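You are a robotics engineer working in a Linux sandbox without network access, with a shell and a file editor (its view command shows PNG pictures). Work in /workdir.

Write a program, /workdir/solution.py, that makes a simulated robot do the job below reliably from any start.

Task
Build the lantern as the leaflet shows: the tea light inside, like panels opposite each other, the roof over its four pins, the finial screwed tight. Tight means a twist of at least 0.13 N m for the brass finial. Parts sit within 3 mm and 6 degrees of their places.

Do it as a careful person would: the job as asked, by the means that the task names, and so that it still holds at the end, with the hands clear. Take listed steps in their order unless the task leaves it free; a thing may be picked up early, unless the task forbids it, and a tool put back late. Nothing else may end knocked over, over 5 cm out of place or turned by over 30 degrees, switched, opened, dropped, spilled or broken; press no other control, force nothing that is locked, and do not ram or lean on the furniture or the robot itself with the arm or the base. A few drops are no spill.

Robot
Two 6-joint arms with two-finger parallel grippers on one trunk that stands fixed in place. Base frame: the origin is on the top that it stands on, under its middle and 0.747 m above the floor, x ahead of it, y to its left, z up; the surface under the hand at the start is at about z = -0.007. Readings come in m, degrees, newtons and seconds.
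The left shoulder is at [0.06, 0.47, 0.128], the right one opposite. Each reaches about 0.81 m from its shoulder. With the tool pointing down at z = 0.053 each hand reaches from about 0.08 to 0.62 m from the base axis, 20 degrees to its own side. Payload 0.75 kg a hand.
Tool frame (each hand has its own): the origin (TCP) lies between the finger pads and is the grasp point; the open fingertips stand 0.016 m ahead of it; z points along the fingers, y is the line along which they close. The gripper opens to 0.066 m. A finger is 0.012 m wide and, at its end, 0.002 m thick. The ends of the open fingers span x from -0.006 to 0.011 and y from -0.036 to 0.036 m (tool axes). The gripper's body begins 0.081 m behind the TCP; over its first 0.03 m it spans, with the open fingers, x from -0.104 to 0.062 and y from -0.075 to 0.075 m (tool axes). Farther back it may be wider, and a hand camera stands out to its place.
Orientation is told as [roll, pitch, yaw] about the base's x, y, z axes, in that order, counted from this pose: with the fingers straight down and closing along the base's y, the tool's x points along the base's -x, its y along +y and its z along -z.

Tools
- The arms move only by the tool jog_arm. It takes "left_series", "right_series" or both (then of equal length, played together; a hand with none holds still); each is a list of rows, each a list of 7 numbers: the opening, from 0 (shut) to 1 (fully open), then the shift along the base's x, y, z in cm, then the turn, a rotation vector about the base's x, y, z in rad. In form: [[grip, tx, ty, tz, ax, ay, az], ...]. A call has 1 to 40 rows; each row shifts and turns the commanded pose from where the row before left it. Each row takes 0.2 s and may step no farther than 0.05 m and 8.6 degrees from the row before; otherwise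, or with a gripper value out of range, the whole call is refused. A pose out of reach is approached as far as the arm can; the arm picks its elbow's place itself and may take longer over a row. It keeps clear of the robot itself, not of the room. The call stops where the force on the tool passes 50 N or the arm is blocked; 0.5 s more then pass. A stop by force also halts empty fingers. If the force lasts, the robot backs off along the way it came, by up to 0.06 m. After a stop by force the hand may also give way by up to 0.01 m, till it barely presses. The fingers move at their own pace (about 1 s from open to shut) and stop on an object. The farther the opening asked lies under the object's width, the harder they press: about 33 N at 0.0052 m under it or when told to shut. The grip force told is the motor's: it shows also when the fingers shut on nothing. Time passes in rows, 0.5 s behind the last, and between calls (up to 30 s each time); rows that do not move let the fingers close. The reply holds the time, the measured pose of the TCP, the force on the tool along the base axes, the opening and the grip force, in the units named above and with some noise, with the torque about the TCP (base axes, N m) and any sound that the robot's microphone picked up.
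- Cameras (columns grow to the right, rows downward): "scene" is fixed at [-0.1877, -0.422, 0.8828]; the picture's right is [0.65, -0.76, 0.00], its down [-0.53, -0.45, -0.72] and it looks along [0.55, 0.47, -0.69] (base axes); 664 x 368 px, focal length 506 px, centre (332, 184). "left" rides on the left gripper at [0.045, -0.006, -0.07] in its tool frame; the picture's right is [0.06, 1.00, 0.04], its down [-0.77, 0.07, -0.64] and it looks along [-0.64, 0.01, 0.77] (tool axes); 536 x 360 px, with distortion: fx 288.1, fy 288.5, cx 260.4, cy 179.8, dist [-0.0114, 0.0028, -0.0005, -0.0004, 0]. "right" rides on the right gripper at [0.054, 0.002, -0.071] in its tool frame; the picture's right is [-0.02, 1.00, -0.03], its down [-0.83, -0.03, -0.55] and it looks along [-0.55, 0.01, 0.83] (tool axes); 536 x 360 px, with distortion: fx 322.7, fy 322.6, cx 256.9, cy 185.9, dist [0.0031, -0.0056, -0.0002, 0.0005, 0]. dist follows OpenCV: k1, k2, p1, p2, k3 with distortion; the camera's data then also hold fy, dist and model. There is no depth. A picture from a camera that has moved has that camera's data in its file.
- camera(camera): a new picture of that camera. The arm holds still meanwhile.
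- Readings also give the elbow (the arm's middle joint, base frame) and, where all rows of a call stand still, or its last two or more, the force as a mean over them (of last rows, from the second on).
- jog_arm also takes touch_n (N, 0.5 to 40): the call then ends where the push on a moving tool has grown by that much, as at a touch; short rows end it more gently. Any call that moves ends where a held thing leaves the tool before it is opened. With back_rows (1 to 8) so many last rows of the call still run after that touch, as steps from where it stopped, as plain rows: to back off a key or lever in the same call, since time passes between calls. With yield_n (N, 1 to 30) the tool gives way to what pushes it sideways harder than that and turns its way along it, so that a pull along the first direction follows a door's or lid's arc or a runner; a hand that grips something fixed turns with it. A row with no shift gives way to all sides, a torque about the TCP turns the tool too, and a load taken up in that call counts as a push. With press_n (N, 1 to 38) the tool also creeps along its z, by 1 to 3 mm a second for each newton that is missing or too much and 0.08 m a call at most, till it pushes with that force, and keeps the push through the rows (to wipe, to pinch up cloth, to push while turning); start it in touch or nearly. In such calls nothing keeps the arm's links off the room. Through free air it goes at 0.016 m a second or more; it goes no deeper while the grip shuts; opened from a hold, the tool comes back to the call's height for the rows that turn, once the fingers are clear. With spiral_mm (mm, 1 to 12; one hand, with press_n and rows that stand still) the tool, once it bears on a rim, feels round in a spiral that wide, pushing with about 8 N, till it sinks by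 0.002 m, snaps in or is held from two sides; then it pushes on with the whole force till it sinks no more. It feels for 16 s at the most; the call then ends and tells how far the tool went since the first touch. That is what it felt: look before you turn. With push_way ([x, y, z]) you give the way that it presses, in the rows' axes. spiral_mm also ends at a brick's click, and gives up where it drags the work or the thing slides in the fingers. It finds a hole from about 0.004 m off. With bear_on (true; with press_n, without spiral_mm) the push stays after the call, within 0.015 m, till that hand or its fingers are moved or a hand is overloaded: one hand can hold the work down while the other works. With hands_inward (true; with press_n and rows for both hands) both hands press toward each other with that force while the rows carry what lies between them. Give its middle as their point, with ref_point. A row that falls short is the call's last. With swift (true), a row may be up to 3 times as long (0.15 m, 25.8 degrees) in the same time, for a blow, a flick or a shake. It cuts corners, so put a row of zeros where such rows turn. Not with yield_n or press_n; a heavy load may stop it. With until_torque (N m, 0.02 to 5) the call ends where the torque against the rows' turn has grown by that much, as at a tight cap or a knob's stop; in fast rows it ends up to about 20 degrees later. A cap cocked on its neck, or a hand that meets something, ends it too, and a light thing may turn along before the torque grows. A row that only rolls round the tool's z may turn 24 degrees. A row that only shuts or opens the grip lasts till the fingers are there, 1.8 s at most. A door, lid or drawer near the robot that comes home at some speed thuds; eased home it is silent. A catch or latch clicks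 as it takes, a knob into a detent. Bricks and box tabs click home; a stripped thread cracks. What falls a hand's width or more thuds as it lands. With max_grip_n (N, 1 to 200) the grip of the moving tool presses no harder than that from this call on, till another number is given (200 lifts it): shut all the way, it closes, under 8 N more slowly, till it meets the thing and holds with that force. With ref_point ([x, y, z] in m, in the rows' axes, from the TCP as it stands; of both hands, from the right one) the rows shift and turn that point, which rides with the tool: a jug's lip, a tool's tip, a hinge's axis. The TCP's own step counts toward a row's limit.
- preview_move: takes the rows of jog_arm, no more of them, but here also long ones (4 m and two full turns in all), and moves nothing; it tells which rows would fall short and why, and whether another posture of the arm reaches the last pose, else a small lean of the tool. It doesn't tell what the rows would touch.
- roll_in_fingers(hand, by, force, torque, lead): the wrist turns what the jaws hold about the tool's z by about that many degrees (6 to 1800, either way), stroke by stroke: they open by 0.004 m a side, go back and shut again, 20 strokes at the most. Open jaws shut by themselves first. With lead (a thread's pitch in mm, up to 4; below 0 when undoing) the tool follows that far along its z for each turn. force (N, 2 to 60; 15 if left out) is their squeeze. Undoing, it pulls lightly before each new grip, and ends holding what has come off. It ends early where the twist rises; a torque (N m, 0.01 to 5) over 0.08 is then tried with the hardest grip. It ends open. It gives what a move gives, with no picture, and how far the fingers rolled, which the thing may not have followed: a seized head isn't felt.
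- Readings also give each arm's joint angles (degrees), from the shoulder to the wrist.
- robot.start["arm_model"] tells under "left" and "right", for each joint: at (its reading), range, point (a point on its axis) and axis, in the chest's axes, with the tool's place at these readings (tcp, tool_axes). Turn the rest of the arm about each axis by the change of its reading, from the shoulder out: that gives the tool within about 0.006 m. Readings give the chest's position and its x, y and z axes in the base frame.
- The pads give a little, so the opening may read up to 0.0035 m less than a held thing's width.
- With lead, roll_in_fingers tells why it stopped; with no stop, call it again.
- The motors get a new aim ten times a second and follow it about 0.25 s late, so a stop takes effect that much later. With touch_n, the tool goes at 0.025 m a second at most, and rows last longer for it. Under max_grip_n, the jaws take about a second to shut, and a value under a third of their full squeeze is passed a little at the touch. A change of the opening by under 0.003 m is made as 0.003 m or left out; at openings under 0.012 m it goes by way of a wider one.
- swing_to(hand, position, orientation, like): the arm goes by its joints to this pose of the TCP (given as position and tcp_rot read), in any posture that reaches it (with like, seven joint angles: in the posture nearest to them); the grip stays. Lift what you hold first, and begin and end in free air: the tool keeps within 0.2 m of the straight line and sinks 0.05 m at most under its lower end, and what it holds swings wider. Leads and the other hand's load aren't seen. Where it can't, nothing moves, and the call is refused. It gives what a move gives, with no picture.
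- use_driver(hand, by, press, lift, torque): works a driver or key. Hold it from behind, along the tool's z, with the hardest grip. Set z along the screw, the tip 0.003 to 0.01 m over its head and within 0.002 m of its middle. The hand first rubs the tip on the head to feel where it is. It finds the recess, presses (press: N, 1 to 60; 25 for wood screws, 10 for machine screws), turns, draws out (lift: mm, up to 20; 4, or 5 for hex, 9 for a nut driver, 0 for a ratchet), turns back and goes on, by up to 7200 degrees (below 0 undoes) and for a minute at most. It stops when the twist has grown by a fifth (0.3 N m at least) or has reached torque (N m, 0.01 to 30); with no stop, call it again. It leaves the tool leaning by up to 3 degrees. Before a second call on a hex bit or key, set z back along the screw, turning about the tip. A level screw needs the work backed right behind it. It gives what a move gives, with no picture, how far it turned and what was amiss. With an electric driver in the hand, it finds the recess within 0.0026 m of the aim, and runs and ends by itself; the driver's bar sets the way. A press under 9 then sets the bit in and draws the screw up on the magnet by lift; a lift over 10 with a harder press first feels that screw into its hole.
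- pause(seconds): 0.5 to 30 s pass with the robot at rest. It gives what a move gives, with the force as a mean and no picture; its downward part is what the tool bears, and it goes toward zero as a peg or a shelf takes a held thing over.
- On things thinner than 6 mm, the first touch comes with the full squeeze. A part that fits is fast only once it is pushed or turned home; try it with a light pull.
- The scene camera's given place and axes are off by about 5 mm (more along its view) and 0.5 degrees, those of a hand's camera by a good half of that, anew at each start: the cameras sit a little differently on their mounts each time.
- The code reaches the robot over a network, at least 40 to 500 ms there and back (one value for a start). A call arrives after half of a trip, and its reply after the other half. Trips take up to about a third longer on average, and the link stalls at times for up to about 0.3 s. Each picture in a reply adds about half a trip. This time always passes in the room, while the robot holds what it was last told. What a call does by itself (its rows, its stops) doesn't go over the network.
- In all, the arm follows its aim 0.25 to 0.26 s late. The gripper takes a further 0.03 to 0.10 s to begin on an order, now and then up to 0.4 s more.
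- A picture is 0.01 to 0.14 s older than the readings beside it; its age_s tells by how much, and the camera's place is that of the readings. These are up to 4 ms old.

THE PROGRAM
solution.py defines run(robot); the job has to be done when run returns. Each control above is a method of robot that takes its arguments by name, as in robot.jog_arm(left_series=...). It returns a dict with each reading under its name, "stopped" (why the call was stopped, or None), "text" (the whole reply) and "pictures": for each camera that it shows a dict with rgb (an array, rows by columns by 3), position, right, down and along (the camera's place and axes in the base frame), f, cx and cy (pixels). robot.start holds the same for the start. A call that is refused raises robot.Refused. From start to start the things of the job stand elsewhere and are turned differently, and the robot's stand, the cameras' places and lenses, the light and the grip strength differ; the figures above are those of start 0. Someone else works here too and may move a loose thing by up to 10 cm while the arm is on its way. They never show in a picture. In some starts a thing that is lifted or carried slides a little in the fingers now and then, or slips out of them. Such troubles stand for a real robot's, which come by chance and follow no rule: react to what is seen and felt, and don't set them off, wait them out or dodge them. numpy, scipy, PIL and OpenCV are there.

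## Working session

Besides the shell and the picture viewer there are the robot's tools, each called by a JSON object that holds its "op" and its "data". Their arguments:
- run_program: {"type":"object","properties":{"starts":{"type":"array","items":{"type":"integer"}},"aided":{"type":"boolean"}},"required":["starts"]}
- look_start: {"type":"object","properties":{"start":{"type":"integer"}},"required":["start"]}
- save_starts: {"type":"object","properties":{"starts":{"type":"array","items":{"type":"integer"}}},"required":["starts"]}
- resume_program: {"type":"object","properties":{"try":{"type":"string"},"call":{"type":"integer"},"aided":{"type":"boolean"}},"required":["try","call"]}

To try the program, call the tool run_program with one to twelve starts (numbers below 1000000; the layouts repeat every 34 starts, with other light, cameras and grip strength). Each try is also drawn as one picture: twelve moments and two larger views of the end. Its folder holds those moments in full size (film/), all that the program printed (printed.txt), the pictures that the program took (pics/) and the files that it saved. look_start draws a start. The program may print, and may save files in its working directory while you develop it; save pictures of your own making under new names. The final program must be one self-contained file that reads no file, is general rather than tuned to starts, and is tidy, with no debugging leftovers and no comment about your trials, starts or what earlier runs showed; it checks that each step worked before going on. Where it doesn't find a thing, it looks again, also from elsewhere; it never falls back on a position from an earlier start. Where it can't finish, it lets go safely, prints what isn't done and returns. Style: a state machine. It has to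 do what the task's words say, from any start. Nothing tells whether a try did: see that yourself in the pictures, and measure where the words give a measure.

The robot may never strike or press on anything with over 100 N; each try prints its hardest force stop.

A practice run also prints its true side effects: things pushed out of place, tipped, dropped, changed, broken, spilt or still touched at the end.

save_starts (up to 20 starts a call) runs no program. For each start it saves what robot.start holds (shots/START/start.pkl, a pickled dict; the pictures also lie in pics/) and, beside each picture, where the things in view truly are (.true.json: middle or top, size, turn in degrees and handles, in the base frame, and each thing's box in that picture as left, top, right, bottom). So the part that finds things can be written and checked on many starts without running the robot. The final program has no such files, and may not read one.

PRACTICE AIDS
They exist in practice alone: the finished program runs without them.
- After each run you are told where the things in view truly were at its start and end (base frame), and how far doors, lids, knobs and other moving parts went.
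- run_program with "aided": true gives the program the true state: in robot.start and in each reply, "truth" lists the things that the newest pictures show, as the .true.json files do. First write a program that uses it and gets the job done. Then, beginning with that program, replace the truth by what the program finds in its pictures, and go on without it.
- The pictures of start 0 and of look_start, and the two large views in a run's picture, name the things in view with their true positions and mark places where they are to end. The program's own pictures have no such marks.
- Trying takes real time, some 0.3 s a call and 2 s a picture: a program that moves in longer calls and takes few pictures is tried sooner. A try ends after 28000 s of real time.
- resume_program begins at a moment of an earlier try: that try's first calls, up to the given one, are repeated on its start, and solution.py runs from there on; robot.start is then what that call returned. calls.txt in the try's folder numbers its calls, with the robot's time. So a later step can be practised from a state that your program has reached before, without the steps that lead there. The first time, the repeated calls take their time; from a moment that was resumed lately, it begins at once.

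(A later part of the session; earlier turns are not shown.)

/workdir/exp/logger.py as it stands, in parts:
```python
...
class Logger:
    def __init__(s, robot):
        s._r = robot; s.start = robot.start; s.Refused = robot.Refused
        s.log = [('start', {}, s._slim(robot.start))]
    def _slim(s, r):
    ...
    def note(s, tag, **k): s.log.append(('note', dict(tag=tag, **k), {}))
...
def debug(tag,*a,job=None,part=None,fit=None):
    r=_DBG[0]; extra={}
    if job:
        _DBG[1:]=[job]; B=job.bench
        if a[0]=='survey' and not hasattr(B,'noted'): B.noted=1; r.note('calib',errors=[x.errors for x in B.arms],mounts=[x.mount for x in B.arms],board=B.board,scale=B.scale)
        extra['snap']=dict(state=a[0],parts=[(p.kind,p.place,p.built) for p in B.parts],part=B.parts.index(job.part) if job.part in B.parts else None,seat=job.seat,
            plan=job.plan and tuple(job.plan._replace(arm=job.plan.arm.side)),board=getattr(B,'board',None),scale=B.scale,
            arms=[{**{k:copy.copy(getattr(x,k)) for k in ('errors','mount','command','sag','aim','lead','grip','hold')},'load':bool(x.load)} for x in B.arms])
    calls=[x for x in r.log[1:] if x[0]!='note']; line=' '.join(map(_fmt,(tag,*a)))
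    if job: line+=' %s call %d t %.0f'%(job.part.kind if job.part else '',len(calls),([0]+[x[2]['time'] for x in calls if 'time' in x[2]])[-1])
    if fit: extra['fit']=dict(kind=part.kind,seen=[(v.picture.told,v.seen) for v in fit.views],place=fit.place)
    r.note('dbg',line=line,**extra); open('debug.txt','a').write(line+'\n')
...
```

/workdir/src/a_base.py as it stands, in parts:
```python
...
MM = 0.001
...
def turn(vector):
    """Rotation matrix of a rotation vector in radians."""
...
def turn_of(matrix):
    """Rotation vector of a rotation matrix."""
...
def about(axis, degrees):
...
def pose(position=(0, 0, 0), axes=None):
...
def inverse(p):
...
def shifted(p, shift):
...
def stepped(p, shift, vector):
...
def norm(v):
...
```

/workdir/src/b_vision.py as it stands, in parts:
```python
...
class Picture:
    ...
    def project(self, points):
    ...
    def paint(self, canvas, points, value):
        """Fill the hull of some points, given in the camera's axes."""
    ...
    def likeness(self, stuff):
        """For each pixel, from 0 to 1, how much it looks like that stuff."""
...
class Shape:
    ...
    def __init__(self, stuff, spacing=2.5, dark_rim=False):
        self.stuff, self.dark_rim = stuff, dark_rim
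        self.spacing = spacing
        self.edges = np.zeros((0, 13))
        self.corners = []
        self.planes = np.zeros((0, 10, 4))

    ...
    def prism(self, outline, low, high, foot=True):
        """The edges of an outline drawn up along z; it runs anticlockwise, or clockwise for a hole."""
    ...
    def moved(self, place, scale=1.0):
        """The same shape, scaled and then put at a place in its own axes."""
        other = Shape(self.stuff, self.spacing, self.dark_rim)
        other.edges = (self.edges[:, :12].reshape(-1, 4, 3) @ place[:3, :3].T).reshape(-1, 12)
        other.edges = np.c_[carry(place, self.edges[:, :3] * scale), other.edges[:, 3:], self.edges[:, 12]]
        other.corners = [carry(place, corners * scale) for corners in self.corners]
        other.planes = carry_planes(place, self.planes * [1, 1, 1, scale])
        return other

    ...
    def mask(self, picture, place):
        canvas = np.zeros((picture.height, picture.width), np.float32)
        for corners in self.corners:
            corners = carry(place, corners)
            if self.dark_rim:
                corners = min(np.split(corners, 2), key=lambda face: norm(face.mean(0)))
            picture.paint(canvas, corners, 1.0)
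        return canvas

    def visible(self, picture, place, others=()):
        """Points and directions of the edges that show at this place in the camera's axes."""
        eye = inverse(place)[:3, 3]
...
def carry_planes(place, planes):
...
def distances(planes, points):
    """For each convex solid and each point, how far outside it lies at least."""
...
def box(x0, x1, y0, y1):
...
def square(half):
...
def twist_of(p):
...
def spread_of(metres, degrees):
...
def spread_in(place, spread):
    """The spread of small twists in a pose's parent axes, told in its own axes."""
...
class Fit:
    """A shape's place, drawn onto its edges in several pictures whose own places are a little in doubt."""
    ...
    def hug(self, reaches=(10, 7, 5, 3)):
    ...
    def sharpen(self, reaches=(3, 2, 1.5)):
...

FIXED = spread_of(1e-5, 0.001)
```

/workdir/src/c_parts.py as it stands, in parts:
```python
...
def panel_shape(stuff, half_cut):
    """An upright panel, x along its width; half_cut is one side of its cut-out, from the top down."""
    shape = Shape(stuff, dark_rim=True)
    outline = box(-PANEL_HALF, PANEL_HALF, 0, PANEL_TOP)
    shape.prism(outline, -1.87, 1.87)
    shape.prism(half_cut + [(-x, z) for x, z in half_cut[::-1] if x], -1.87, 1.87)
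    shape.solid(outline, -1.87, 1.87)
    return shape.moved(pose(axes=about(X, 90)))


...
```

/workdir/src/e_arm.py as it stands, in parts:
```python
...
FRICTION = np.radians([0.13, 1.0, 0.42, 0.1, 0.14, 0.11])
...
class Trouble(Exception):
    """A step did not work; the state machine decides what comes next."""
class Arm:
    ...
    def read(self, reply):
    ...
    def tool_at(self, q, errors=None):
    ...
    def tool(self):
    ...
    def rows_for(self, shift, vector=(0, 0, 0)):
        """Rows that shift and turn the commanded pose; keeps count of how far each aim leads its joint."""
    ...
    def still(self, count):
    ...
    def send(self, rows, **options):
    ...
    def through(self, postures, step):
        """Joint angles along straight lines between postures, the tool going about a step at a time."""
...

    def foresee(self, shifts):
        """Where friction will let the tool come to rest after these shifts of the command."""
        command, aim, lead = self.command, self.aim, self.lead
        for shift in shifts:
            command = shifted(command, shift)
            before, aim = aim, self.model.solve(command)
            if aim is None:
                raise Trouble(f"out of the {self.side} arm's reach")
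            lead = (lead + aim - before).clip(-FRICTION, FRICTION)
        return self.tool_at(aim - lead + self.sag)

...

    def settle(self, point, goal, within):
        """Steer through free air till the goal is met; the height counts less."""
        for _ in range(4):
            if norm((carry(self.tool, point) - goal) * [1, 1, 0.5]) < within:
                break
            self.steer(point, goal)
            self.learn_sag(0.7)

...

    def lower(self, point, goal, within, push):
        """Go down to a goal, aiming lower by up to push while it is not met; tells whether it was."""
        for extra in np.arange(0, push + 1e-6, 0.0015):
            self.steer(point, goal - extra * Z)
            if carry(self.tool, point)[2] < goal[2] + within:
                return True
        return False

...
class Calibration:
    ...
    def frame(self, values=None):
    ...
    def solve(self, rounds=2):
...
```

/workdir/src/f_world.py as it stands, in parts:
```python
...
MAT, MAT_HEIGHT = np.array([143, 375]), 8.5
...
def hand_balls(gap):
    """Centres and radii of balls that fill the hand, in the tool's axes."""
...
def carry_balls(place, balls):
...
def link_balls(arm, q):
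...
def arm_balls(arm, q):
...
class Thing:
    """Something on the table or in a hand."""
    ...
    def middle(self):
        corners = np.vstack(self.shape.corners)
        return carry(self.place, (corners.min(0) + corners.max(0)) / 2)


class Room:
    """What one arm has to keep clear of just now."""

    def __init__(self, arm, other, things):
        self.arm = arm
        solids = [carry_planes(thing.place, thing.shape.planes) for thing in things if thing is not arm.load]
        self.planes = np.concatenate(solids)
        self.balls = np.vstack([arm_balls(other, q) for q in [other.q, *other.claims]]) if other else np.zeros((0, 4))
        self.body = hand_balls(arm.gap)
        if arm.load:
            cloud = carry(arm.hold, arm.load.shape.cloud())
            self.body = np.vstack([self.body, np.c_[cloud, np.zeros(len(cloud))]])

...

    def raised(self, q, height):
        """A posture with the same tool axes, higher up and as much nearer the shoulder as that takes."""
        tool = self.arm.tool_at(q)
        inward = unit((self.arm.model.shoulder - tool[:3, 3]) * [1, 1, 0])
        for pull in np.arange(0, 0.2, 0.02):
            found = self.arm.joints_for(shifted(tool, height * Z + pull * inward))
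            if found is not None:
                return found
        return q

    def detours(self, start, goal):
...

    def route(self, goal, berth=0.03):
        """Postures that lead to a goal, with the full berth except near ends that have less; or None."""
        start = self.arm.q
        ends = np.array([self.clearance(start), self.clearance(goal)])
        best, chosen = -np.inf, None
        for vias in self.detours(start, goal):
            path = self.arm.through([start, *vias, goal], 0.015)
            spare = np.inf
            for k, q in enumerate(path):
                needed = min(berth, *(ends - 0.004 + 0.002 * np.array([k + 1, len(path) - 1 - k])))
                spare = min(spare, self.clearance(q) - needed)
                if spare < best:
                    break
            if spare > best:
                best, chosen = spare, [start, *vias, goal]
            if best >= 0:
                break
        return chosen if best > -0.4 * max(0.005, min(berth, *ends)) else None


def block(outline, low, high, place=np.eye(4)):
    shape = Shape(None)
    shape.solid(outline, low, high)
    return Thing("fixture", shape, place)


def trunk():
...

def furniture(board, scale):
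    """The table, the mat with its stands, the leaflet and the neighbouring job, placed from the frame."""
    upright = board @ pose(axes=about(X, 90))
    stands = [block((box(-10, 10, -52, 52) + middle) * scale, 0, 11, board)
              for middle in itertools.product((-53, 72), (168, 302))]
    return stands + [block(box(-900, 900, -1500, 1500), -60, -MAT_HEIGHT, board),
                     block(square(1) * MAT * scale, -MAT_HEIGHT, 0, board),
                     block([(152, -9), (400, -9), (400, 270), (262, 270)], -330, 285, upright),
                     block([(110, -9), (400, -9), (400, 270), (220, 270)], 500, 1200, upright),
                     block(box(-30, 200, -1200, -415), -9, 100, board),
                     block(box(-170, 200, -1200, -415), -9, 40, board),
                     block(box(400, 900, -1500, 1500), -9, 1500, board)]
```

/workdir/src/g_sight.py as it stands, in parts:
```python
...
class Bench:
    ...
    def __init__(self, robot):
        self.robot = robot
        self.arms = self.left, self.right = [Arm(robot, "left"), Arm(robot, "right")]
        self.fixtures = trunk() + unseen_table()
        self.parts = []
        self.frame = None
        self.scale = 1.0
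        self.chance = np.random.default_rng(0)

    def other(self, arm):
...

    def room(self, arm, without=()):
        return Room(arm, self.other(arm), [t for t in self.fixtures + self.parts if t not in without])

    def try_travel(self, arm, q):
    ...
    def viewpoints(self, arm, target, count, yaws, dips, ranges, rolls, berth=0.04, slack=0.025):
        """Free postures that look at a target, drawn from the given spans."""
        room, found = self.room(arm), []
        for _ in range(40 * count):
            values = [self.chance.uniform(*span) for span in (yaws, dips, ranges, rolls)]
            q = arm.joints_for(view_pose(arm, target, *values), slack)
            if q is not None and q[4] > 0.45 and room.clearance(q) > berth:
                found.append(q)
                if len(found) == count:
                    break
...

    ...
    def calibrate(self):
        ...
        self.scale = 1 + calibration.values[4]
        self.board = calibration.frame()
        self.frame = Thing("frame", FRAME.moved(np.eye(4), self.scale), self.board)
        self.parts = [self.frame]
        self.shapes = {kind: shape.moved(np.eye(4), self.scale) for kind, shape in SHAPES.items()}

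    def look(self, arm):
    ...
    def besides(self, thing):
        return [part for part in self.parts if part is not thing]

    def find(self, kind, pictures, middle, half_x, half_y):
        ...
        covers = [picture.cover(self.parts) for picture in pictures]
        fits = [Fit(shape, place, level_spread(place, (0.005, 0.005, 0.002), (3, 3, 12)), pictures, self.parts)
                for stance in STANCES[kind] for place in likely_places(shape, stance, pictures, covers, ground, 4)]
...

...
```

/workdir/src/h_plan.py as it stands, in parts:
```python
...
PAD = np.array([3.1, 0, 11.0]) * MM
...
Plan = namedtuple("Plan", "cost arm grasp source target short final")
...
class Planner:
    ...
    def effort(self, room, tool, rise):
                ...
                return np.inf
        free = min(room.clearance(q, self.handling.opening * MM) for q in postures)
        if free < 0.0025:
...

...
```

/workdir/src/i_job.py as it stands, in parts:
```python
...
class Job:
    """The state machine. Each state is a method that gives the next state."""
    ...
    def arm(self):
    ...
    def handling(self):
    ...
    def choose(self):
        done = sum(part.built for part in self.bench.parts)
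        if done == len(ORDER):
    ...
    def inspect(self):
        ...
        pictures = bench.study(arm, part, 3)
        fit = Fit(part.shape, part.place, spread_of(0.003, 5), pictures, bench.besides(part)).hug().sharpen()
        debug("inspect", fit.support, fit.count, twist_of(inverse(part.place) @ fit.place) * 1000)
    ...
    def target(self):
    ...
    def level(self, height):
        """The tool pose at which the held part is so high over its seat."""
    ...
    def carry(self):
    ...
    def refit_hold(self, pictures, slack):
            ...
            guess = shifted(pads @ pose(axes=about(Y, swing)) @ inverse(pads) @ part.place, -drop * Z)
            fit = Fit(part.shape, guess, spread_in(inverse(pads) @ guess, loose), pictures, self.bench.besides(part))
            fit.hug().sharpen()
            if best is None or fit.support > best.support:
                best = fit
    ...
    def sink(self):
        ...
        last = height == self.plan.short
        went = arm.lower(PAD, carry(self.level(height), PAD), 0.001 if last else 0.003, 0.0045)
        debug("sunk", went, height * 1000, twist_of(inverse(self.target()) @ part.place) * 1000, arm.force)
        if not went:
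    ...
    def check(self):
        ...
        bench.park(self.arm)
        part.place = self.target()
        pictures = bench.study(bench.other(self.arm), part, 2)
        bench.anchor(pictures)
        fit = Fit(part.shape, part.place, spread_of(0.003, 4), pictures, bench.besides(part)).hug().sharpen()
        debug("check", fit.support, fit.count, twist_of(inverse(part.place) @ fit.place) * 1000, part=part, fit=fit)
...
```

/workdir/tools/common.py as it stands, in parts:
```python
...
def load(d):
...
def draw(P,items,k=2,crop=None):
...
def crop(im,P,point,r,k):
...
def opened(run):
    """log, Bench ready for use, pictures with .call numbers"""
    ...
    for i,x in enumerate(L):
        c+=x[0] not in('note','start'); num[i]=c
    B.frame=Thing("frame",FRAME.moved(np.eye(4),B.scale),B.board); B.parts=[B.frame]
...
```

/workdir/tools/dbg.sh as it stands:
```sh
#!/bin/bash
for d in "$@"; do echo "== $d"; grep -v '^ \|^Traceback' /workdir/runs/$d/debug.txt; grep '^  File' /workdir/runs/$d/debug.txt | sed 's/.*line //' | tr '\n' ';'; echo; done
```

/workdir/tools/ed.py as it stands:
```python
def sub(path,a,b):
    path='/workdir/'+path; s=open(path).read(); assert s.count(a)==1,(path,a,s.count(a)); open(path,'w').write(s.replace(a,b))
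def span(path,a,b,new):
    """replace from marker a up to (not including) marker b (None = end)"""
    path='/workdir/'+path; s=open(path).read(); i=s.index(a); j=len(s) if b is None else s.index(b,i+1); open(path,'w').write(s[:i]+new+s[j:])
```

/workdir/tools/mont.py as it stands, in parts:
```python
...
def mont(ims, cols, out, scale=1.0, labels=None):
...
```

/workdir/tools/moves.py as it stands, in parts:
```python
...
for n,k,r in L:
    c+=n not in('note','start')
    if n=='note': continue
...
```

```bash
cd /workdir && tools/dbg.sh 019_start3 | grep -v '^anchor' | sed -n '26,200p' | cut -c1-120
```

```text
pecked True [-0.1 0.1 0.4 2.2 4.6 0.5] [8.9 14.0 1.1]
hold 0.80 65 [0.2 -0.0 -0.1 -0.1 -1.8 -0.0]
state sink tea light call 122 t 219
sunk True 0.00 [-0.2 0.1 0.5 0.0 1.0 0.0] [8.5 14.2 3.5]
state check tea light call 125 t 224
check 0.77 205 [0.7 0.9 0.4 -2.8 -3.9 5.4]
state choose tea light call 130 t 242
state inspect fir call 130 t 242
inspect 0.74 899 [-0.5 0.5 0.6 -1.8 4.9 0.4]
state pick fir call 137 t 260
last look 0.99 230 [0.0 -0.2 0.1 -1.0 0.9 1.2]
at grasp [0.2 -0.2 -0.4]
gripped 2.70 3.73 [0.5 -0.3 -0.1]
state carry fir call 145 t 277
state measure fir call 146 t 282
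hold 0.92 595 [0.3 0.1 0.6 3.6 -11.0 4.4]
state line_up fir call 153 t 295
squared [-1.9 0.2 111.0 -0.4 2.9 -1.6]
hold 0.95 208 [0.1 -0.0 0.1 -0.3 -0.3 -0.4]
state enter fir call 156 t 299
above [-0.4 -0.1 100.0 2.3 1.4 -0.4]
pecked True [0.0 -0.2 92.2 1.4 1.3 3.2] [9.4 -9.1 3.6]
hold 0.93 216 [-0.2 0.0 0.1 -0.1 -0.8 -0.4]
state sink fir call 160 t 303
sunk True 86.23 [0.4 -0.0 87.2 2.6 -0.4 2.5] [7.6 -8.3 3.2]
hold 0.95 210 [-0.2 0.0 0.1 -0.2 0.6 -0.6]
state sink fir call 162 t 304
sunk True 77.48 [0.5 0.1 79.2 2.9 -2.5 0.2] [6.5 -7.9 2.2]
hold 0.94 200 [-0.2 0.1 -0.1 0.3 -1.2 -0.6]
state sink fir call 164 t 306
sunk True 63.18 [0.7 0.8 64.5 5.6 -6.3 6.5] [6.4 -7.1 2.1]
hold 0.93 199 [-0.4 -0.0 0.1 -0.3 2.0 -0.7]
state sink fir call 166 t 308
sunk True 48.52 [0.9 0.8 48.9 9.9 -12.5 1.7] [4.8 -5.5 1.9]
hold 0.96 180 [-0.4 -0.0 0.2 -0.4 1.1 -0.4]
state sink fir call 168 t 309
sunk True 32.86 [0.8 0.7 30.8 17.3 -20.2 8.9] [4.8 -4.8 4.0]
hold 0.89 153 [-1.4 -0.1 -0.0 -0.9 5.2 -0.3]
state sink fir call 170 t 311
sunk True 14.70 [1.0 0.6 17.7 23.1 -21.8 3.5] [0.8 -1.3 4.3]
hold 0.93 141 [-1.1 -0.2 0.1 -1.5 11.5 -0.2]
state sink fir call 172 t 313
sunk True 1.70 [0.4 0.8 2.3 22.1 -10.8 6.5] [1.1 -0.8 3.4]
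hold 0.88 132 [-0.4 -0.1 -0.1 -0.7 7.5 -0.1]
state sink fir call 176 t 317
sunk True 0.00 [-0.1 0.7 0.3 17.8 -6.9 6.6] [2.9 -2.2 8.2]
state check fir call 181 t 324
check 0.91 376 [0.5 -0.1 0.1 -0.2 1.2 2.6]
state choose fir call 186 t 335
state inspect fir call 186 t 335
inspect 0.72 894 [0.1 3.4 -1.0 40.9 0.8 -1.8]
state pick fir call 194 t 353
last look 0.74 266 [0.2 0.3 0.1 4.1 4.6 2.2]
at grasp [-0.2 -0.1 0.7]
gripped 3.00 3.73 [-0.6 0.1 -0.5]
state carry fir call 202 t 370
state measure fir call 203 t 375
hold 0.92 689 [0.5 0.6 0.5 12.3 -8.0 5.1]
state line_up fir call 210 t 396
squared [-0.1 -0.3 110.3 -4.4 7.2 -2.0]
hold 0.89 253 [-0.6 0.0 -0.5 -0.1 3.7 -0.4]
state enter fir call 213 t 399
above [-0.1 0.2 101.3 -4.3 10.4 0.0]
pecked True [0.0 -0.4 92.1 -4.0 12.4 0.8] [1.8 -3.2 3.0]
hold 0.83 246 [0.1 -0.0 0.5 -0.3 -0.4 -0.3]
state sink fir call 216 t 402
sunk True 86.12 [-1.2 -0.6 84.2 -4.6 16.0 0.2] [1.4 -3.3 3.4]
hold 0.85 234 [0.4 0.1 0.2 0.4 -0.5 -0.2]
state sink fir call 218 t 403
sunk True 71.59 [-2.1 -0.7 68.6 -4.9 16.9 2.3] [2.2 -4.5 3.1]
hold 0.86 218 [0.6 0.1 -0.0 0.7 -3.0 -0.1]
state sink fir call 220 t 405
sunk True 52.57 [-1.1 -0.7 52.3 -3.9 10.3 7.1] [1.0 -1.8 3.0]
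hold 0.93 194 [0.6 0.2 -0.2 1.1 -7.5 0.1]
state sink fir call 222 t 407
sunk True 36.09 [-0.4 -0.1 37.1 0.5 -0.7 11.3] [2.1 -2.1 3.2]
hold 0.94 174 [0.7 -0.0 0.1 -0.1 -3.9 0.2]
state sink fir call 224 t 409
sunk True 21.12 [-0.3 -0.1 21.8 0.9 -0.2 13.2] [1.5 -1.4 2.7]
hold 0.94 155 [0.5 0.1 0.5 0.8 -1.3 0.1]
state sink fir call 226 t 411
sunk True 5.82 [-0.4 -0.1 7.5 3.7 -2.2 14.8] [2.5 -4.0 3.8]
hold 0.84 142 [0.2 0.0 0.5 -0.4 0.0 -0.3]
state sink fir call 228 t 413
sunk True 0.00 [-0.3 -0.1 0.1 2.1 -0.3 14.3] [1.1 -1.3 4.4]
state check fir call 232 t 419
check 0.70 311 [0.5 3.0 -1.2 40.5 -5.5 7.6]
state choose fir call 239 t 444
state inspect star call 239 t 444
inspect 0.89 837 [-0.0 0.0 0.7 0.9 1.1 0.0]
state pick star call 247 t 466
last look 0.90 59 [-0.1 0.1 0.2 -1.5 0.3 -1.0]
at grasp [-0.6 0.0 -0.5]
gripped 2.70 3.73 [-0.7 -0.1 -0.0]
state carry star call 256 t 484
state measure star call 257 t 491
hold 0.94 654 [1.3 -0.1 0.0 1.1 -21.1 6.0]
state line_up star call 264 t 508
squared [-0.1 -1.9 108.3 0.6 0.4 -0.2]
hold 0.96 230 [0.3 -0.0 -0.1 0.2 -1.9 -0.9]
state enter star call 266 t 510
above [-0.3 0.7 99.2 6.9 2.6 -0.0]
pecked True [0.4 0.4 93.3 5.5 2.7 0.5] [6.7 -14.6 4.2]
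hold 0.95 224 [0.6 -0.0 -0.4 -0.0 -2.3 -0.9]
state sink star call 273 t 517
sunk True 86.92 [-0.3 0.1 89.0 5.7 1.9 3.4] [5.9 -14.7 3.4]
hold 0.96 218 [0.1 -0.0 -0.2 0.1 1.4 -0.8]
state sink star call 275 t 519
sunk True 81.12 [0.1 0.6 81.5 6.5 2.3 -0.2] [5.7 -17.0 3.3]
hold 0.94 218 [-0.1 -0.0 0.0 0.0 2.0 -0.4]
state sink star call 277 t 520
sunk True 66.19 [-0.2 0.5 65.7 5.1 2.8 7.0] [6.9 -14.5 3.1]
hold 0.96 200 [-0.2 -0.1 0.3 -0.3 1.7 -0.5]
state sink star call 279 t 522
sunk True 49.75 [-0.3 0.5 50.8 2.5 2.5 7.5] [4.5 -13.2 1.9]
hold 0.91 189 [-0.2 -0.1 -0.2 -0.1 4.4 -0.4]
state sink star call 281 t 524
sunk True 34.79 [-0.5 0.6 33.9 -0.4 -1.7 8.1] [4.9 -13.5 1.6]
hold 0.77 188 [-0.8 -0.0 -0.2 0.0 12.5 0.3]
state sink star call 283 t 526
sunk True 17.68 [-0.7 -0.3 17.6 -10.0 4.4 8.0] [4.1 -10.2 2.1]
hold 0.91 144 [0.6 0.0 0.2 0.3 -8.9 -0.4]
state sink star call 285 t 528
sunk True 1.72 [0.3 -0.9 1.8 -21.6 -13.1 5.8] [2.9 -6.2 3.7]
hold 0.92 124 [0.1 0.2 0.1 1.4 1.7 -0.4]
state sink star call 287 t 530
sunk True 0.00 [0.6 -1.1 0.1 -22.5 -13.6 5.8] [2.8 -8.1 3.4]
state check star call 290 t 535
check 0.86 356 [-0.8 0.4 0.2 -1.1 2.9 1.1]
state choose star call 295 t 548
state inspect star call 295 t 548
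inspect 0.52 872 [0.6 -5.6 1.1 -62.8 -4.1 9.8]
<run_path>.Trouble: the star is not where it was
1829, in run;1787, in run;1581, in run;1633, in inspect;
```

```bash
cd /workdir && tools/dbg.sh 019_start0 | grep -v '^hold\|^state sink' | tail -32 | cut -c1-130; tools/dbg.sh 019_start0 | grep 'check \|inspect '| grep -v state
```

```text
inspect 0.79 782 [0.3 1.1 -1.0 0.7 -2.3 -0.8]
state pick star call 248 t 452
last look 0.84 98 [0.0 0.0 0.1 1.5 -0.3 1.0]
at grasp [0.4 0.4 0.4]
gripped 2.70 3.82 [0.2 -0.2 -0.0]
state carry star call 256 t 470
state measure star call 257 t 477
anchor 0.88 [855, 650, 680] [0.2 0.2 -0.0 0.1 0.3 -0.4]
state line_up star call 264 t 493
squared [-0.9 0.4 112.4 5.3 3.8 -4.4]
anchor 0.89 [680] [-0.0 0.2 -0.0 0.0 0.0 0.2]
state enter star call 269 t 498
above [-0.2 -0.3 101.5 5.1 3.2 -9.8]
pecked True [0.7 0.1 95.2 2.2 0.8 -8.6] [3.5 -8.3 1.7]
anchor 0.89 [651] [0.0 0.0 -0.0 0.0 -0.0 -0.4]
sunk True 89.18 [0.4 0.1 90.4 3.4 2.4 -9.2] [6.1 -14.0 3.6]
anchor 0.89 [648] [-0.0 0.1 -0.0 -0.0 -0.0 -0.7]
sunk True 81.89 [0.6 0.2 83.3 2.6 1.6 -2.1] [6.4 -13.3 3.5]
anchor 0.90 [644] [0.1 -0.1 -0.0 0.0 0.0 0.6]
sunk True 67.62 [1.3 -0.6 70.6 1.1 -0.2 -9.7] [5.3 -12.4 3.4]
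anchor 0.90 [620] [0.3 -0.2 -0.0 0.2 0.0 -0.9]
sunk True 54.79 [1.2 -0.8 55.0 -5.3 -9.3 -6.8] [4.5 -11.9 2.3]
anchor 0.86 [595] [0.3 -0.4 -0.0 0.2 0.1 5.2]
sunk True 38.59 [1.2 -0.8 39.2 -12.9 -6.7 -6.1] [3.5 -7.0 3.4]
anchor 0.85 [598] [0.1 -0.2 -0.0 0.1 0.1 1.8]
sunk True 22.72 [1.2 -1.1 25.0 -21.0 -5.6 -9.6] [0.4 -1.7 3.2]
anchor 0.85 [534] [0.0 -0.1 -0.0 0.1 0.1 0.1]
sunk True 9.42 [1.9 -1.0 9.5 -22.1 2.0 -9.0] [-1.1 1.3 3.8]
anchor 0.86 [466] [-0.0 -0.0 -0.0 0.1 0.1 0.5]
sunk False 0.00 [2.0 -1.0 1.0 -24.1 1.8 -12.8] [-1.5 -1.3 4.2]
<run_path>.Trouble: jam
1829, in run;1787, in run;1581, in run;1760, in sink;
inspect 0.89 328 [0.1 -0.2 0.4 5.2 5.4 33.8]
check 0.84 221 [0.1 -0.0 0.5 -1.9 18.0 -17.5]
inspect 0.64 870 [1.2 3.1 -0.7 30.0 -8.6 5.8]
check 0.87 372 [-0.5 -0.1 -0.1 1.4 1.0 -0.4]
inspect 0.76 895 [1.3 4.0 -0.6 36.7 -4.7 1.4]
check 0.92 369 [0.8 0.5 -0.1 -1.0 1.2 -0.0]
inspect 0.79 782 [0.3 1.1 -1.0 0.7 -2.3 -0.8]
```

```bash
cd /workdir && cat > /tmp/s.py <<'EOF'
exec(open('/workdir/tools/common.py').read())
L,B,Ps=opened('019_start3')
S=[k['snap'] for n,k,r in L if n=='note' and 'snap' in k][-1]
B.parts=[B.frame]+[Thing(k,B.shapes[k],p) for k,p,b in S['parts'][1:]]; part=B.parts[S['part']]
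Q=[P for P in Ps if P.call>295]
f=Fit(part.shape,part.place,spread_of(.003,5),Q,B.besides(part)).sharpen(); print(f.support,twist_of(inverse(part.place)@f.place)*1000)
g=Fit(part.shape,part.place,spread_of(.003,5),Q,B.besides(part)).hug(); print(g.support,twist_of(inverse(part.place)@g.place)*1000)
mont([crop(draw(v.picture,[(part.shape,v.seen,(255,255,0))],2),v.picture,part.middle,120,2) for v in g.views]+[crop(cv2.resize(cv2.cvtColor((P.likeness('star')*255).astype(np.uint8),8),None,fx=2,fy=2),P,part.middle,120,2) for P in Q],3,'/workdir/view/a.png',1)
EOF
rm -f view/*; python3 /tmp/s.py
```

```text
0.7682584269662921 [-0.24  0.03  0.76 -3.48  5.59  2.02]
0.2531500572737686 [  1.01  -5.96   1.48 -66.62  -8.24  34.96]
```

View /workdir/view/a.png

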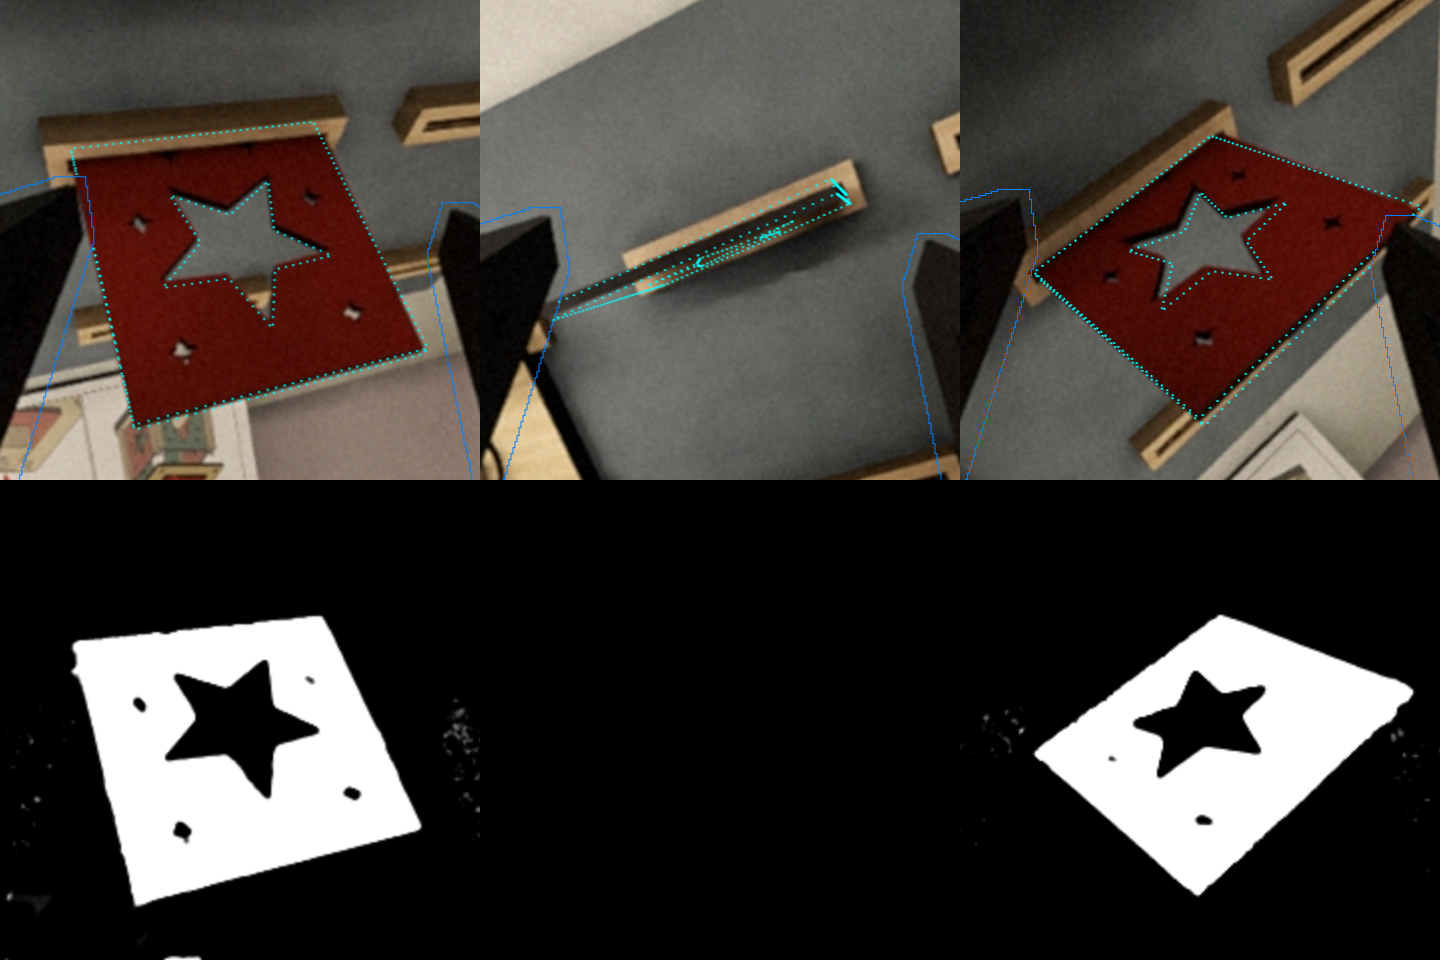

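```bash
cd /workdir && python3 - <<'EOF'
exec(open('tools/ed.py').read())
sub('src/b_vision.py','''        self.corners = []
''','''        self.corners, self.windows = [], []
''')
sub('src/b_vision.py','''        other.planes = carry_planes''','''        other.windows = [carry(place, window * scale) for window in self.windows]
        other.planes = carry_planes''')
sub('src/b_vision.py','''            picture.paint(canvas, corners, 1.0)
''','''            picture.paint(canvas, corners, 1.0)
        if self.windows:
            window = min((carry(place, window) for window in self.windows), key=lambda face: norm(face.mean(0)))
            cv2.fillPoly(canvas, [(picture.project(window) * 16).astype(np.int32)], 0.0, shift=4)
''')
sub('src/b_vision.py','''FIXED = spread_of(1e-5, 0.001)''','''def best_fit(shape, guess, spread, pictures, others):
    """The better of a fit to the nearest edges and one that first seeks the border of the shape's stuff."""
    near, wide = (Fit(shape, guess, spread, pictures, others) for _ in range(2))
    return max(near.sharpen((4, 3, 2, 1.5)), wide.hug().sharpen(), key=lambda fit: fit.support)


FIXED = spread_of(1e-5, 0.001)''')
sub('src/c_parts.py','''    shape.prism(half_cut + [(-x, z) for x, z in half_cut[::-1] if x], -1.87, 1.87)
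''','''    cut = half_cut + [(-x, z) for x, z in half_cut[::-1] if x]
    shape.prism(cut, -1.87, 1.87)
    shape.windows = [np.array([(x, z, side) for x, z in cut]) * MM for side in (-1.87, 1.87)]
''')
span('src/f_world.py','def furniture',None,'''def stands(board, scale):
    return [block((box(-10, 10, -52, 52) + middle) * scale, 0, 11, board)
            for middle in itertools.product((-53, 72), (168, 302))]


def furniture(board, scale):
    """The table, the mat, the leaflet and the neighbouring job, placed from the frame."""
    upright = board @ pose(axes=about(X, 90))
    return [block(box(-900, 900, -1500, 1500), -60, -MAT_HEIGHT, board),
            block(square(1) * MAT * scale, -MAT_HEIGHT, 0, board),
            block([(152, -9), (400, -9), (400, 270), (262, 270)], -330, 285, upright),
            block([(110, -9), (400, -9), (400, 270), (220, 270)], 500, 1200, upright),
            block(box(-30, 200, -1200, -415), -9, 100, board),
            block(box(-170, 200, -1200, -415), -9, 40, board),
            block(box(400, 900, -1500, 1500), -9, 1500, board)]


def halo(thing):
    """The space into which someone may have moved a loose thing."""
    corners = carry(thing.place, np.vstack(thing.shape.corners)) / MM
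    (x0, y0, _), (x1, y1, top) = corners.min(0) - 90, corners.max(0) + [90, 90, -12]
    return block(box(x0, x1, y0, y1), -300, top)
''')
span('src/f_world.py','    def __init__(self, arm, other, things)','    def raised','''    def __init__(self, arm, other, things, loose=()):
        self.arm = arm
        self.planes = np.concatenate([thing.planes for thing in things if thing is not arm.load])
        self.halos = np.reshape([halo(thing).planes for thing in loose], (-1, 10, 4))
        self.balls = np.vstack([arm_balls(other, q) for q in [other.q, *other.claims]]) if other else np.zeros((0, 4))
        self.body = hand_balls(arm.gap)
        if arm.load:
            cloud = carry(arm.hold, arm.load.shape.cloud())
            self.body = np.vstack([self.body, np.c_[cloud, np.zeros(len(cloud))]])

    def around(self, balls):
        """The least free space round some balls; the other arm gets an extra berth."""
        apart = cdist(self.balls[:, :3], balls[:, :3]) - self.balls[:, 3:] - 0.015
        return float((np.minimum(distances(self.planes, balls[:, :3]).min(0), apart.min(0, initial=1.0)) - balls[:, 3]).min())

    def clearance(self, q, gap=None):
        """The free space round the arm in a posture: from what is known, and from where loose things might be."""
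        body = self.body if gap is None else hand_balls(gap)
        balls = np.vstack([carry_balls(self.arm.tool_at(q), body), link_balls(self.arm, q)[3:]])
        return np.array([self.around(balls), (distances(self.halos, balls[:, :3]) - balls[:, 3]).min(initial=1.0)])

''')
span('src/f_world.py','    def route(self','def block','''    def route(self, goal, berth=0.03):
        """Postures that lead to a goal, with the full berth except near ends that have less; or None."""
        start = self.arm.q
        ends = np.array([self.clearance(start), self.clearance(goal)])
        best, chosen = -0.4 * np.clip(ends[:, 0].min(), 0.005, berth), None
        for vias in self.detours(start, goal):
            path = self.arm.through([start, *vias, goal], 0.015)
            spare = np.inf
            for k, q in enumerate(path):
                needed = (ends - 0.004 + np.outer([k + 1, len(path) - 1 - k], [0.002, 0.004])).min(0, initial=berth)
                spare = min(spare, *((self.clearance(q) - needed) * [1, 0.01]))
                if spare < best:
                    break
            if spare > best:
                best, chosen = spare, [start, *vias, goal]
            if best >= 0:
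                break
        return chosen


''')
sub('src/f_world.py','''        return carry(self.place, (corners.min(0) + corners.max(0)) / 2)
''','''        return carry(self.place, (corners.min(0) + corners.max(0)) / 2)

    @property
    def planes(self):
        return carry_planes(self.place, self.shape.planes)
''')
sub('src/g_sight.py','''    def room(self, arm, without=()):
        return Room(arm, self.other(arm), [t for t in self.fixtures + self.parts if t not in without])
''','''    def room(self, arm):
        loose = [part for part in self.parts if not part.built and part not in (self.left.load, self.right.load)]
        return Room(arm, self.other(arm), self.fixtures + self.besides(None), loose)
''')
sub('src/g_sight.py','room.clearance(q) > berth','room.clearance(q).min() > berth')
sub('src/g_sight.py','''        self.parts = []
''','''        self.parts, self.stands = [], []
''')
sub('src/g_sight.py','''        self.parts = [self.frame]
''','''        self.frame.built = True
        self.parts, self.stands = [self.frame], stands(self.board, self.scale)
''')
sub('src/g_sight.py','''return [part for part in self.parts if part is not thing]''','''return [other for other in self.parts + self.stands if other is not thing]''')
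sub('src/g_sight.py','''(3, 3, 12)), pictures, self.parts)''','''(3, 3, 12)), pictures, self.besides(None))''')
sub('src/h_plan.py','room.clearance(q, self.handling.opening * MM) for','room.clearance(q, self.handling.opening * MM)[0] for')
sub('src/i_job.py','done = sum(part.built for part in self.bench.parts)','done = sum(part.built for part in self.bench.parts) - 1')
sub('src/i_job.py','Fit(part.shape, part.place, spread_of(0.003, 5), pictures, bench.besides(part)).hug().sharpen()','best_fit(part.shape, part.place, spread_of(0.003, 5), pictures, bench.besides(part))')
sub('src/i_job.py','Fit(part.shape, part.place, spread_of(0.003, 4), pictures, bench.besides(part)).hug().sharpen()','best_fit(part.shape, part.place, spread_of(0.003, 4), pictures, bench.besides(part))')
sub('src/i_job.py','''fit = Fit(part.shape, guess, spread_in(inverse(pads) @ guess, loose), pictures, self.bench.besides(part))
            fit.hug().sharpen()
''','''fit = best_fit(part.shape, guess, spread_in(inverse(pads) @ guess, loose), pictures, self.bench.besides(part))
''')
sub('src/i_job.py','''        part.place = self.target()
        pictures''','''        part.place, part.built = self.target(), True
        pictures''')
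sub('src/i_job.py','''        went = arm.lower(PAD, carry(self.level(height), PAD), 0.001 if last else 0.003, 0.0045)
''','''        goal = self.level(height)
        went = arm.lower(PAD, carry(goal, PAD), 0.002 if last else 0.003, 0.0045, goal[:3, :3])
''')
span('src/e_arm.py','    def foresee','    def settle','''    def foresee(self, shifts, vector=(0, 0, 0)):
        """Where friction will let the tool come to rest after these shifts of the command, the first with a turn."""
        command, aim, lead = stepped(self.command, 0, vector), self.aim, self.lead
        for shift in shifts:
            command = shifted(command, shift)
            before, aim = aim, self.model.solve(command)
            if aim is None:
                raise Trouble(f"out of the {self.side} arm's reach")
            lead = (lead + aim - before).clip(-FRICTION, FRICTION)
        return self.tool_at(aim - lead + self.sag)

    def steer(self, point, goal, axes=None):
        """Bring a point that rides with the tool to a goal; the robot makes no turns of under half a degree."""
        start, shifts = carry(self.foresee([]), point), []
        vector = np.zeros(3) if axes is None else turn_of(axes @ self.tool[:3, :3].T)
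        vector *= norm(vector) > 0.01
        for stop in np.linspace(start, goal, int(norm(goal - start) / 0.005) + 2)[1:]:
            shifts.append(np.zeros(3))
            for _ in range(25):
                miss = stop - carry(self.foresee(shifts, vector), point)
                if norm(miss) < 0.00003:
                    break
                shifts[-1] = shifts[-1] + 0.7 * miss
        self.send([row for k, shift in enumerate(shifts) for row in self.rows_for(shift, vector * (k == 0))] + self.still(1))

''')
sub('src/e_arm.py','def lower(self, point, goal, within, push):','def lower(self, point, goal, within, push, axes=None):')
sub('src/e_arm.py','self.steer(point, goal - extra * Z)','self.steer(point, goal - extra * Z, axes)')
EOF
cat > tools/resume.py <<'EOF'
"""resume.py run call [extra.py ...]: dev build that restores the job at the state that began after that call"""
import pickle,sys,base64,subprocess,glob
L=pickle.load(open(f'/workdir/runs/{sys.argv[1]}/log.pkl','rb')); c=0; snap=None
for n,k,r in L:
    c+=n not in('note','start')
    if n=='note' and k['tag']=='resumed': c=k['call']
    if n=='note' and 'snap' in k and c==int(sys.argv[2]) and snap is None: snap=k['snap']
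print(snap['state'])
first={k:v for k,v in L[0][2].items() if k not in('truth','text','pictures')}
first['pictures']={s:{k:v for k,v in L[0][2]['pictures'][s].items()} for s in('left','right')}
blob=base64.b64encode(pickle.dumps((snap,first,int(sys.argv[2])))).decode()
open('/tmp/_resume.py','w').write(f'''
import pickle,base64
_snap,_first,_call=pickle.loads(base64.b64decode("{blob}"))
def _restore(job):
    B,S=job.bench,_snap
    B.board,B.scale=S['board'],S['scale']; B.furnish()
    B.frame.place=S['parts'][0][1]
    for k,p,b in S['parts'][1:]:
        B.parts.append(Thing(k,B.shapes[k],p)); B.parts[-1].built=b
    B.fixtures=trunk()+furniture(B.board,B.scale)
    job.part=None if S['part'] is None else B.parts[S['part']]; job.seat=S['seat']
    job.plan=S['plan'] and Plan(*S['plan'])._replace(arm=getattr(B,S['plan'][1]))
    for a,d in zip(B.arms,S['arms']):
        a.__dict__.update(d); a.load=job.part if d['load'] else None; a.read(B.robot.now)
    B.robot.note('calib',errors=[x.errors for x in B.arms],mounts=[x.mount for x in B.arms],board=B.board,scale=B.scale); B.noted=1
    return getattr(job,globals().get('FIRST',S['state']))
def run(robot):
    for p in _first['pictures'].values(): p['rgb']=cv2.imdecode(p.pop('png'),1)
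    robot.now,robot.start=robot.start,_first; robot.log[0]=('start',{{}},robot._slim(_first)); robot.note('resumed',call=_call); robot.base=_call
    if 'left_position' not in robot.now: robot.now=robot.pause(seconds=0.5)
    Job.calibrate=_restore
    Job(robot).run()
''')
subprocess.run(['python3','tools/build.py',*sorted(glob.glob('src/*.py')),*sys.argv[3:],'/tmp/_resume.py','exp/logger.py'],cwd='/workdir')
EOF
python3 - <<'EOF'
exec(open('/workdir/tools/ed.py').read())
sub('src/g_sight.py','''        self.board = calibration.frame()
''','''        self.board = calibration.frame()
        self.furnish()

    def furnish(self):
''')
sub('exp/logger.py',"s._r = robot;","s.base = 0; s._r = robot;")
sub('exp/logger.py',"else '',len(calls),","else '',len(calls)+r.base,")
import glob,re
for f in glob.glob('/workdir/tools/*.py'):
    s=open(f).read()
    if 'resume' in f: continue
    t=s.replace("c+=n not in('note','start')","c=k['call'] if k.get('tag')=='resumed' else c+(n not in('note','start'))").replace("c+=x[0] not in('note','start')","c=x[1]['call'] if x[1].get('tag')=='resumed' else c+(x[0] not in('note','start'))")
    if t!=s: open(f,'w').write(t)
EOF
python3 tools/build.py src/*.py exp/logger.py
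```

```text
(no output)
```

{"op": "run_program", "data": {"starts": [3,0,5], "aided": true}}

```text
start 3: the program ran to its end; ended at 872 s after 531 calls; force stops 0; side effects: lantern finial is still touched; picture: runs/020_start3/film.png
truly, at the start (base frame, m): battery tea light middle [0.265, -0.081, 0.017], turned 128.0 degrees; fir panel middle [0.298, 0.327, 0.047], turned 98.0 degrees; fir panel middle [0.406, 0.338, 0.047], turned 92.0 degrees; star panel middle [0.399, 0.203, 0.047], turned 91.0 degrees; star panel middle [0.286, 0.203, 0.047], turned 92.0 degrees; lantern roof middle [0.383, -0.205, 0.02], turned -12.0 degrees; brass finial middle [0.272, -0.233, 0.012], turned 128.0 degrees; lantern frame middle [0.346, 0.036, 0.06], turned -88.0 degrees; lantern board middle [0.346, 0.036, 0.0], turned -88.0 degrees; lantern leaflet middle [0.613, 0.057, 0.123], turned -90.0 degrees; beeswax candle middle [0.477, -0.435, 0.045], turned -101.0 degrees
truly, at the end (base frame, m): fir panel middle [0.303, 0.038, 0.062], turned 93.0 degrees; star panel middle [0.351, -0.007, 0.062], turned -177.0 degrees; star panel middle [0.346, 0.086, 0.062], turned -177.0 degrees; lantern roof middle [0.349, 0.04, 0.132], turned -87.0 degrees; brass finial middle [0.349, 0.04, 0.168], turned -134.0 degrees; lantern frame middle [0.349, 0.039, 0.06], turned -87.0 degrees; lantern board middle [0.348, 0.039, 0.0], turned -88.0 degrees; lantern leaflet middle [0.613, 0.057, 0.123], turned -90.0 degrees

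start 0: the program ran to its end; ended at 767 s after 430 calls; force stops 0; side effects: lantern finial is still touched; picture: runs/020_start0/film.png
truly, at the start (base frame, m): battery tea light middle [0.287, -0.042, 0.02], turned -29.0 degrees; fir panel middle [0.333, 0.231, 0.05], turned 86.0 degrees; fir panel middle [0.461, 0.222, 0.05], turned 86.0 degrees; star panel middle [0.342, 0.363, 0.05], turned 86.0 degrees; star panel middle [0.454, 0.357, 0.05], turned 83.0 degrees; lantern roof middle [0.412, -0.237, 0.023], turned 171.0 degrees; brass finial middle [0.257, 0.086, 0.015], turned 39.0 degrees; beeswax candle middle [0.381, -0.416, 0.048], turned -148.0 degrees; beeswax candle middle [0.458, -0.515, 0.048], turned -61.0 degrees; beeswax candle middle [0.479, -0.398, 0.048], turned -134.0 degrees; brass candle cup middle [0.353, -0.481, 0.019], turned -64.0 degrees; beeswax candle middle [0.463, -0.591, 0.048], turned -70.0 degrees; advent ring middle [0.32, -0.738, 0.017], turned -94.0 degrees; advent board middle [0.32, -0.739, 0.006], turned -94.0 degrees; advent leaflet middle [0.583, -0.756, 0.125], turned -94.0 degrees; lantern frame middle [0.375, 0.055, 0.064], turned -94.0 degrees
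truly, at the end (base frame, m): battery tea light middle [0.376, 0.056, 0.036], turned -27.0 degrees; fir panel middle [0.423, 0.053, 0.066], turned 86.0 degrees; fir panel middle [0.328, 0.059, 0.066], turned 86.0 degrees; star panel middle [0.372, 0.009, 0.066], turned 176.0 degrees; star panel middle [0.379, 0.103, 0.066], turned 176.0 degrees; lantern roof middle [0.376, 0.056, 0.137], turned -4.0 degrees; brass finial middle [0.358, -0.14, 0.048], turned 37.0 degrees; lantern frame middle [0.376, 0.056, 0.064], turned -94.0 degrees; lantern board middle [0.375, 0.055, 0.003], turned -94.0 degrees; beeswax candle middle [0.381, -0.416, 0.048], turned -148.0 degrees; beeswax candle middle [0.479, -0.398, 0.048], turned -134.0 degrees; lantern leaflet middle [0.648, 0.015, 0.125], turned -93.0 degrees; beeswax candle middle [0.458, -0.515, 0.048], turned -61.0 degrees
^^^^^^^^^^^^^^^^^^^^^^^^^^^^^^^^^^^^^^^^^^^^^^^^^
  File "solution.py", line 1302, in travel
    raise Trouble(f"no free way for the {arm.side} arm")
<run_path>.Trouble: no free way for the right arm

start 5: the program ran to its end; ended at 288 s after 186 calls; force stops 0; side effects: lantern fir is still touched; lantern frame is still touched; picture: runs/020_start5/film.png
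truly, at the start (base frame, m): battery tea light middle [0.274, -0.194, 0.021], turned 117.0 degrees; fir panel middle [0.397, 0.284, 0.051], turned 95.0 degrees; fir panel middle [0.409, 0.153, 0.051], turned 95.0 degrees; star panel middle [0.251, 0.259, 0.051], turned 89.0 degrees; star panel middle [0.283, 0.141, 0.051], turned 95.0 degrees; lantern roof middle [0.441, -0.304, 0.024], turned -37.0 degrees; brass finial middle [0.218, 0.077, 0.016], turned 159.0 degrees; lantern frame middle [0.352, -0.024, 0.064], turned -85.0 degrees; lantern board middle [0.352, -0.024, 0.004], turned -85.0 degrees; lantern leaflet middle [0.621, 0.015, 0.127], turned -84.0 degrees; beeswax candle middle [0.446, -0.45, 0.048], turned -67.0 degrees; beeswax candle middle [0.45, -0.511, 0.048], turned -41.0 degrees
truly, at the end (base frame, m): battery tea light middle [0.349, -0.021, 0.036], turned 139.0 degrees; fir panel middle [0.394, 0.285, 0.051], turned 95.0 degrees; fir panel middle [0.395, -0.017, 0.073], turned 96.0 degrees; star panel middle [0.249, 0.26, 0.051], turned 89.0 degrees; star panel middle [0.28, 0.142, 0.051], turned 95.0 degrees; lantern roof middle [0.439, -0.302, 0.024], turned -37.0 degrees; brass finial middle [0.216, 0.081, 0.016], turned 83.0 degrees; lantern frame middle [0.349, -0.022, 0.064], turned -84.0 degrees; lantern board middle [0.35, -0.023, 0.004], turned -85.0 degrees; lantern leaflet middle [0.621, 0.015, 0.127], turned -84.0 degrees; beeswax candle middle [0.446, -0.45, 0.048], turned -67.0 degrees; beeswax candle middle [0.45, -0.511, 0.048], turned -41.0 degrees
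 in run
    Job(robot).run()
    ~~~~~~~~~~~~~~^^
  File "solution.py", line 1616, in run
    state = state()
  File "solution.py", line 1795, in sink
    raise Trouble("jam")
<run_path>.Trouble: jam
```

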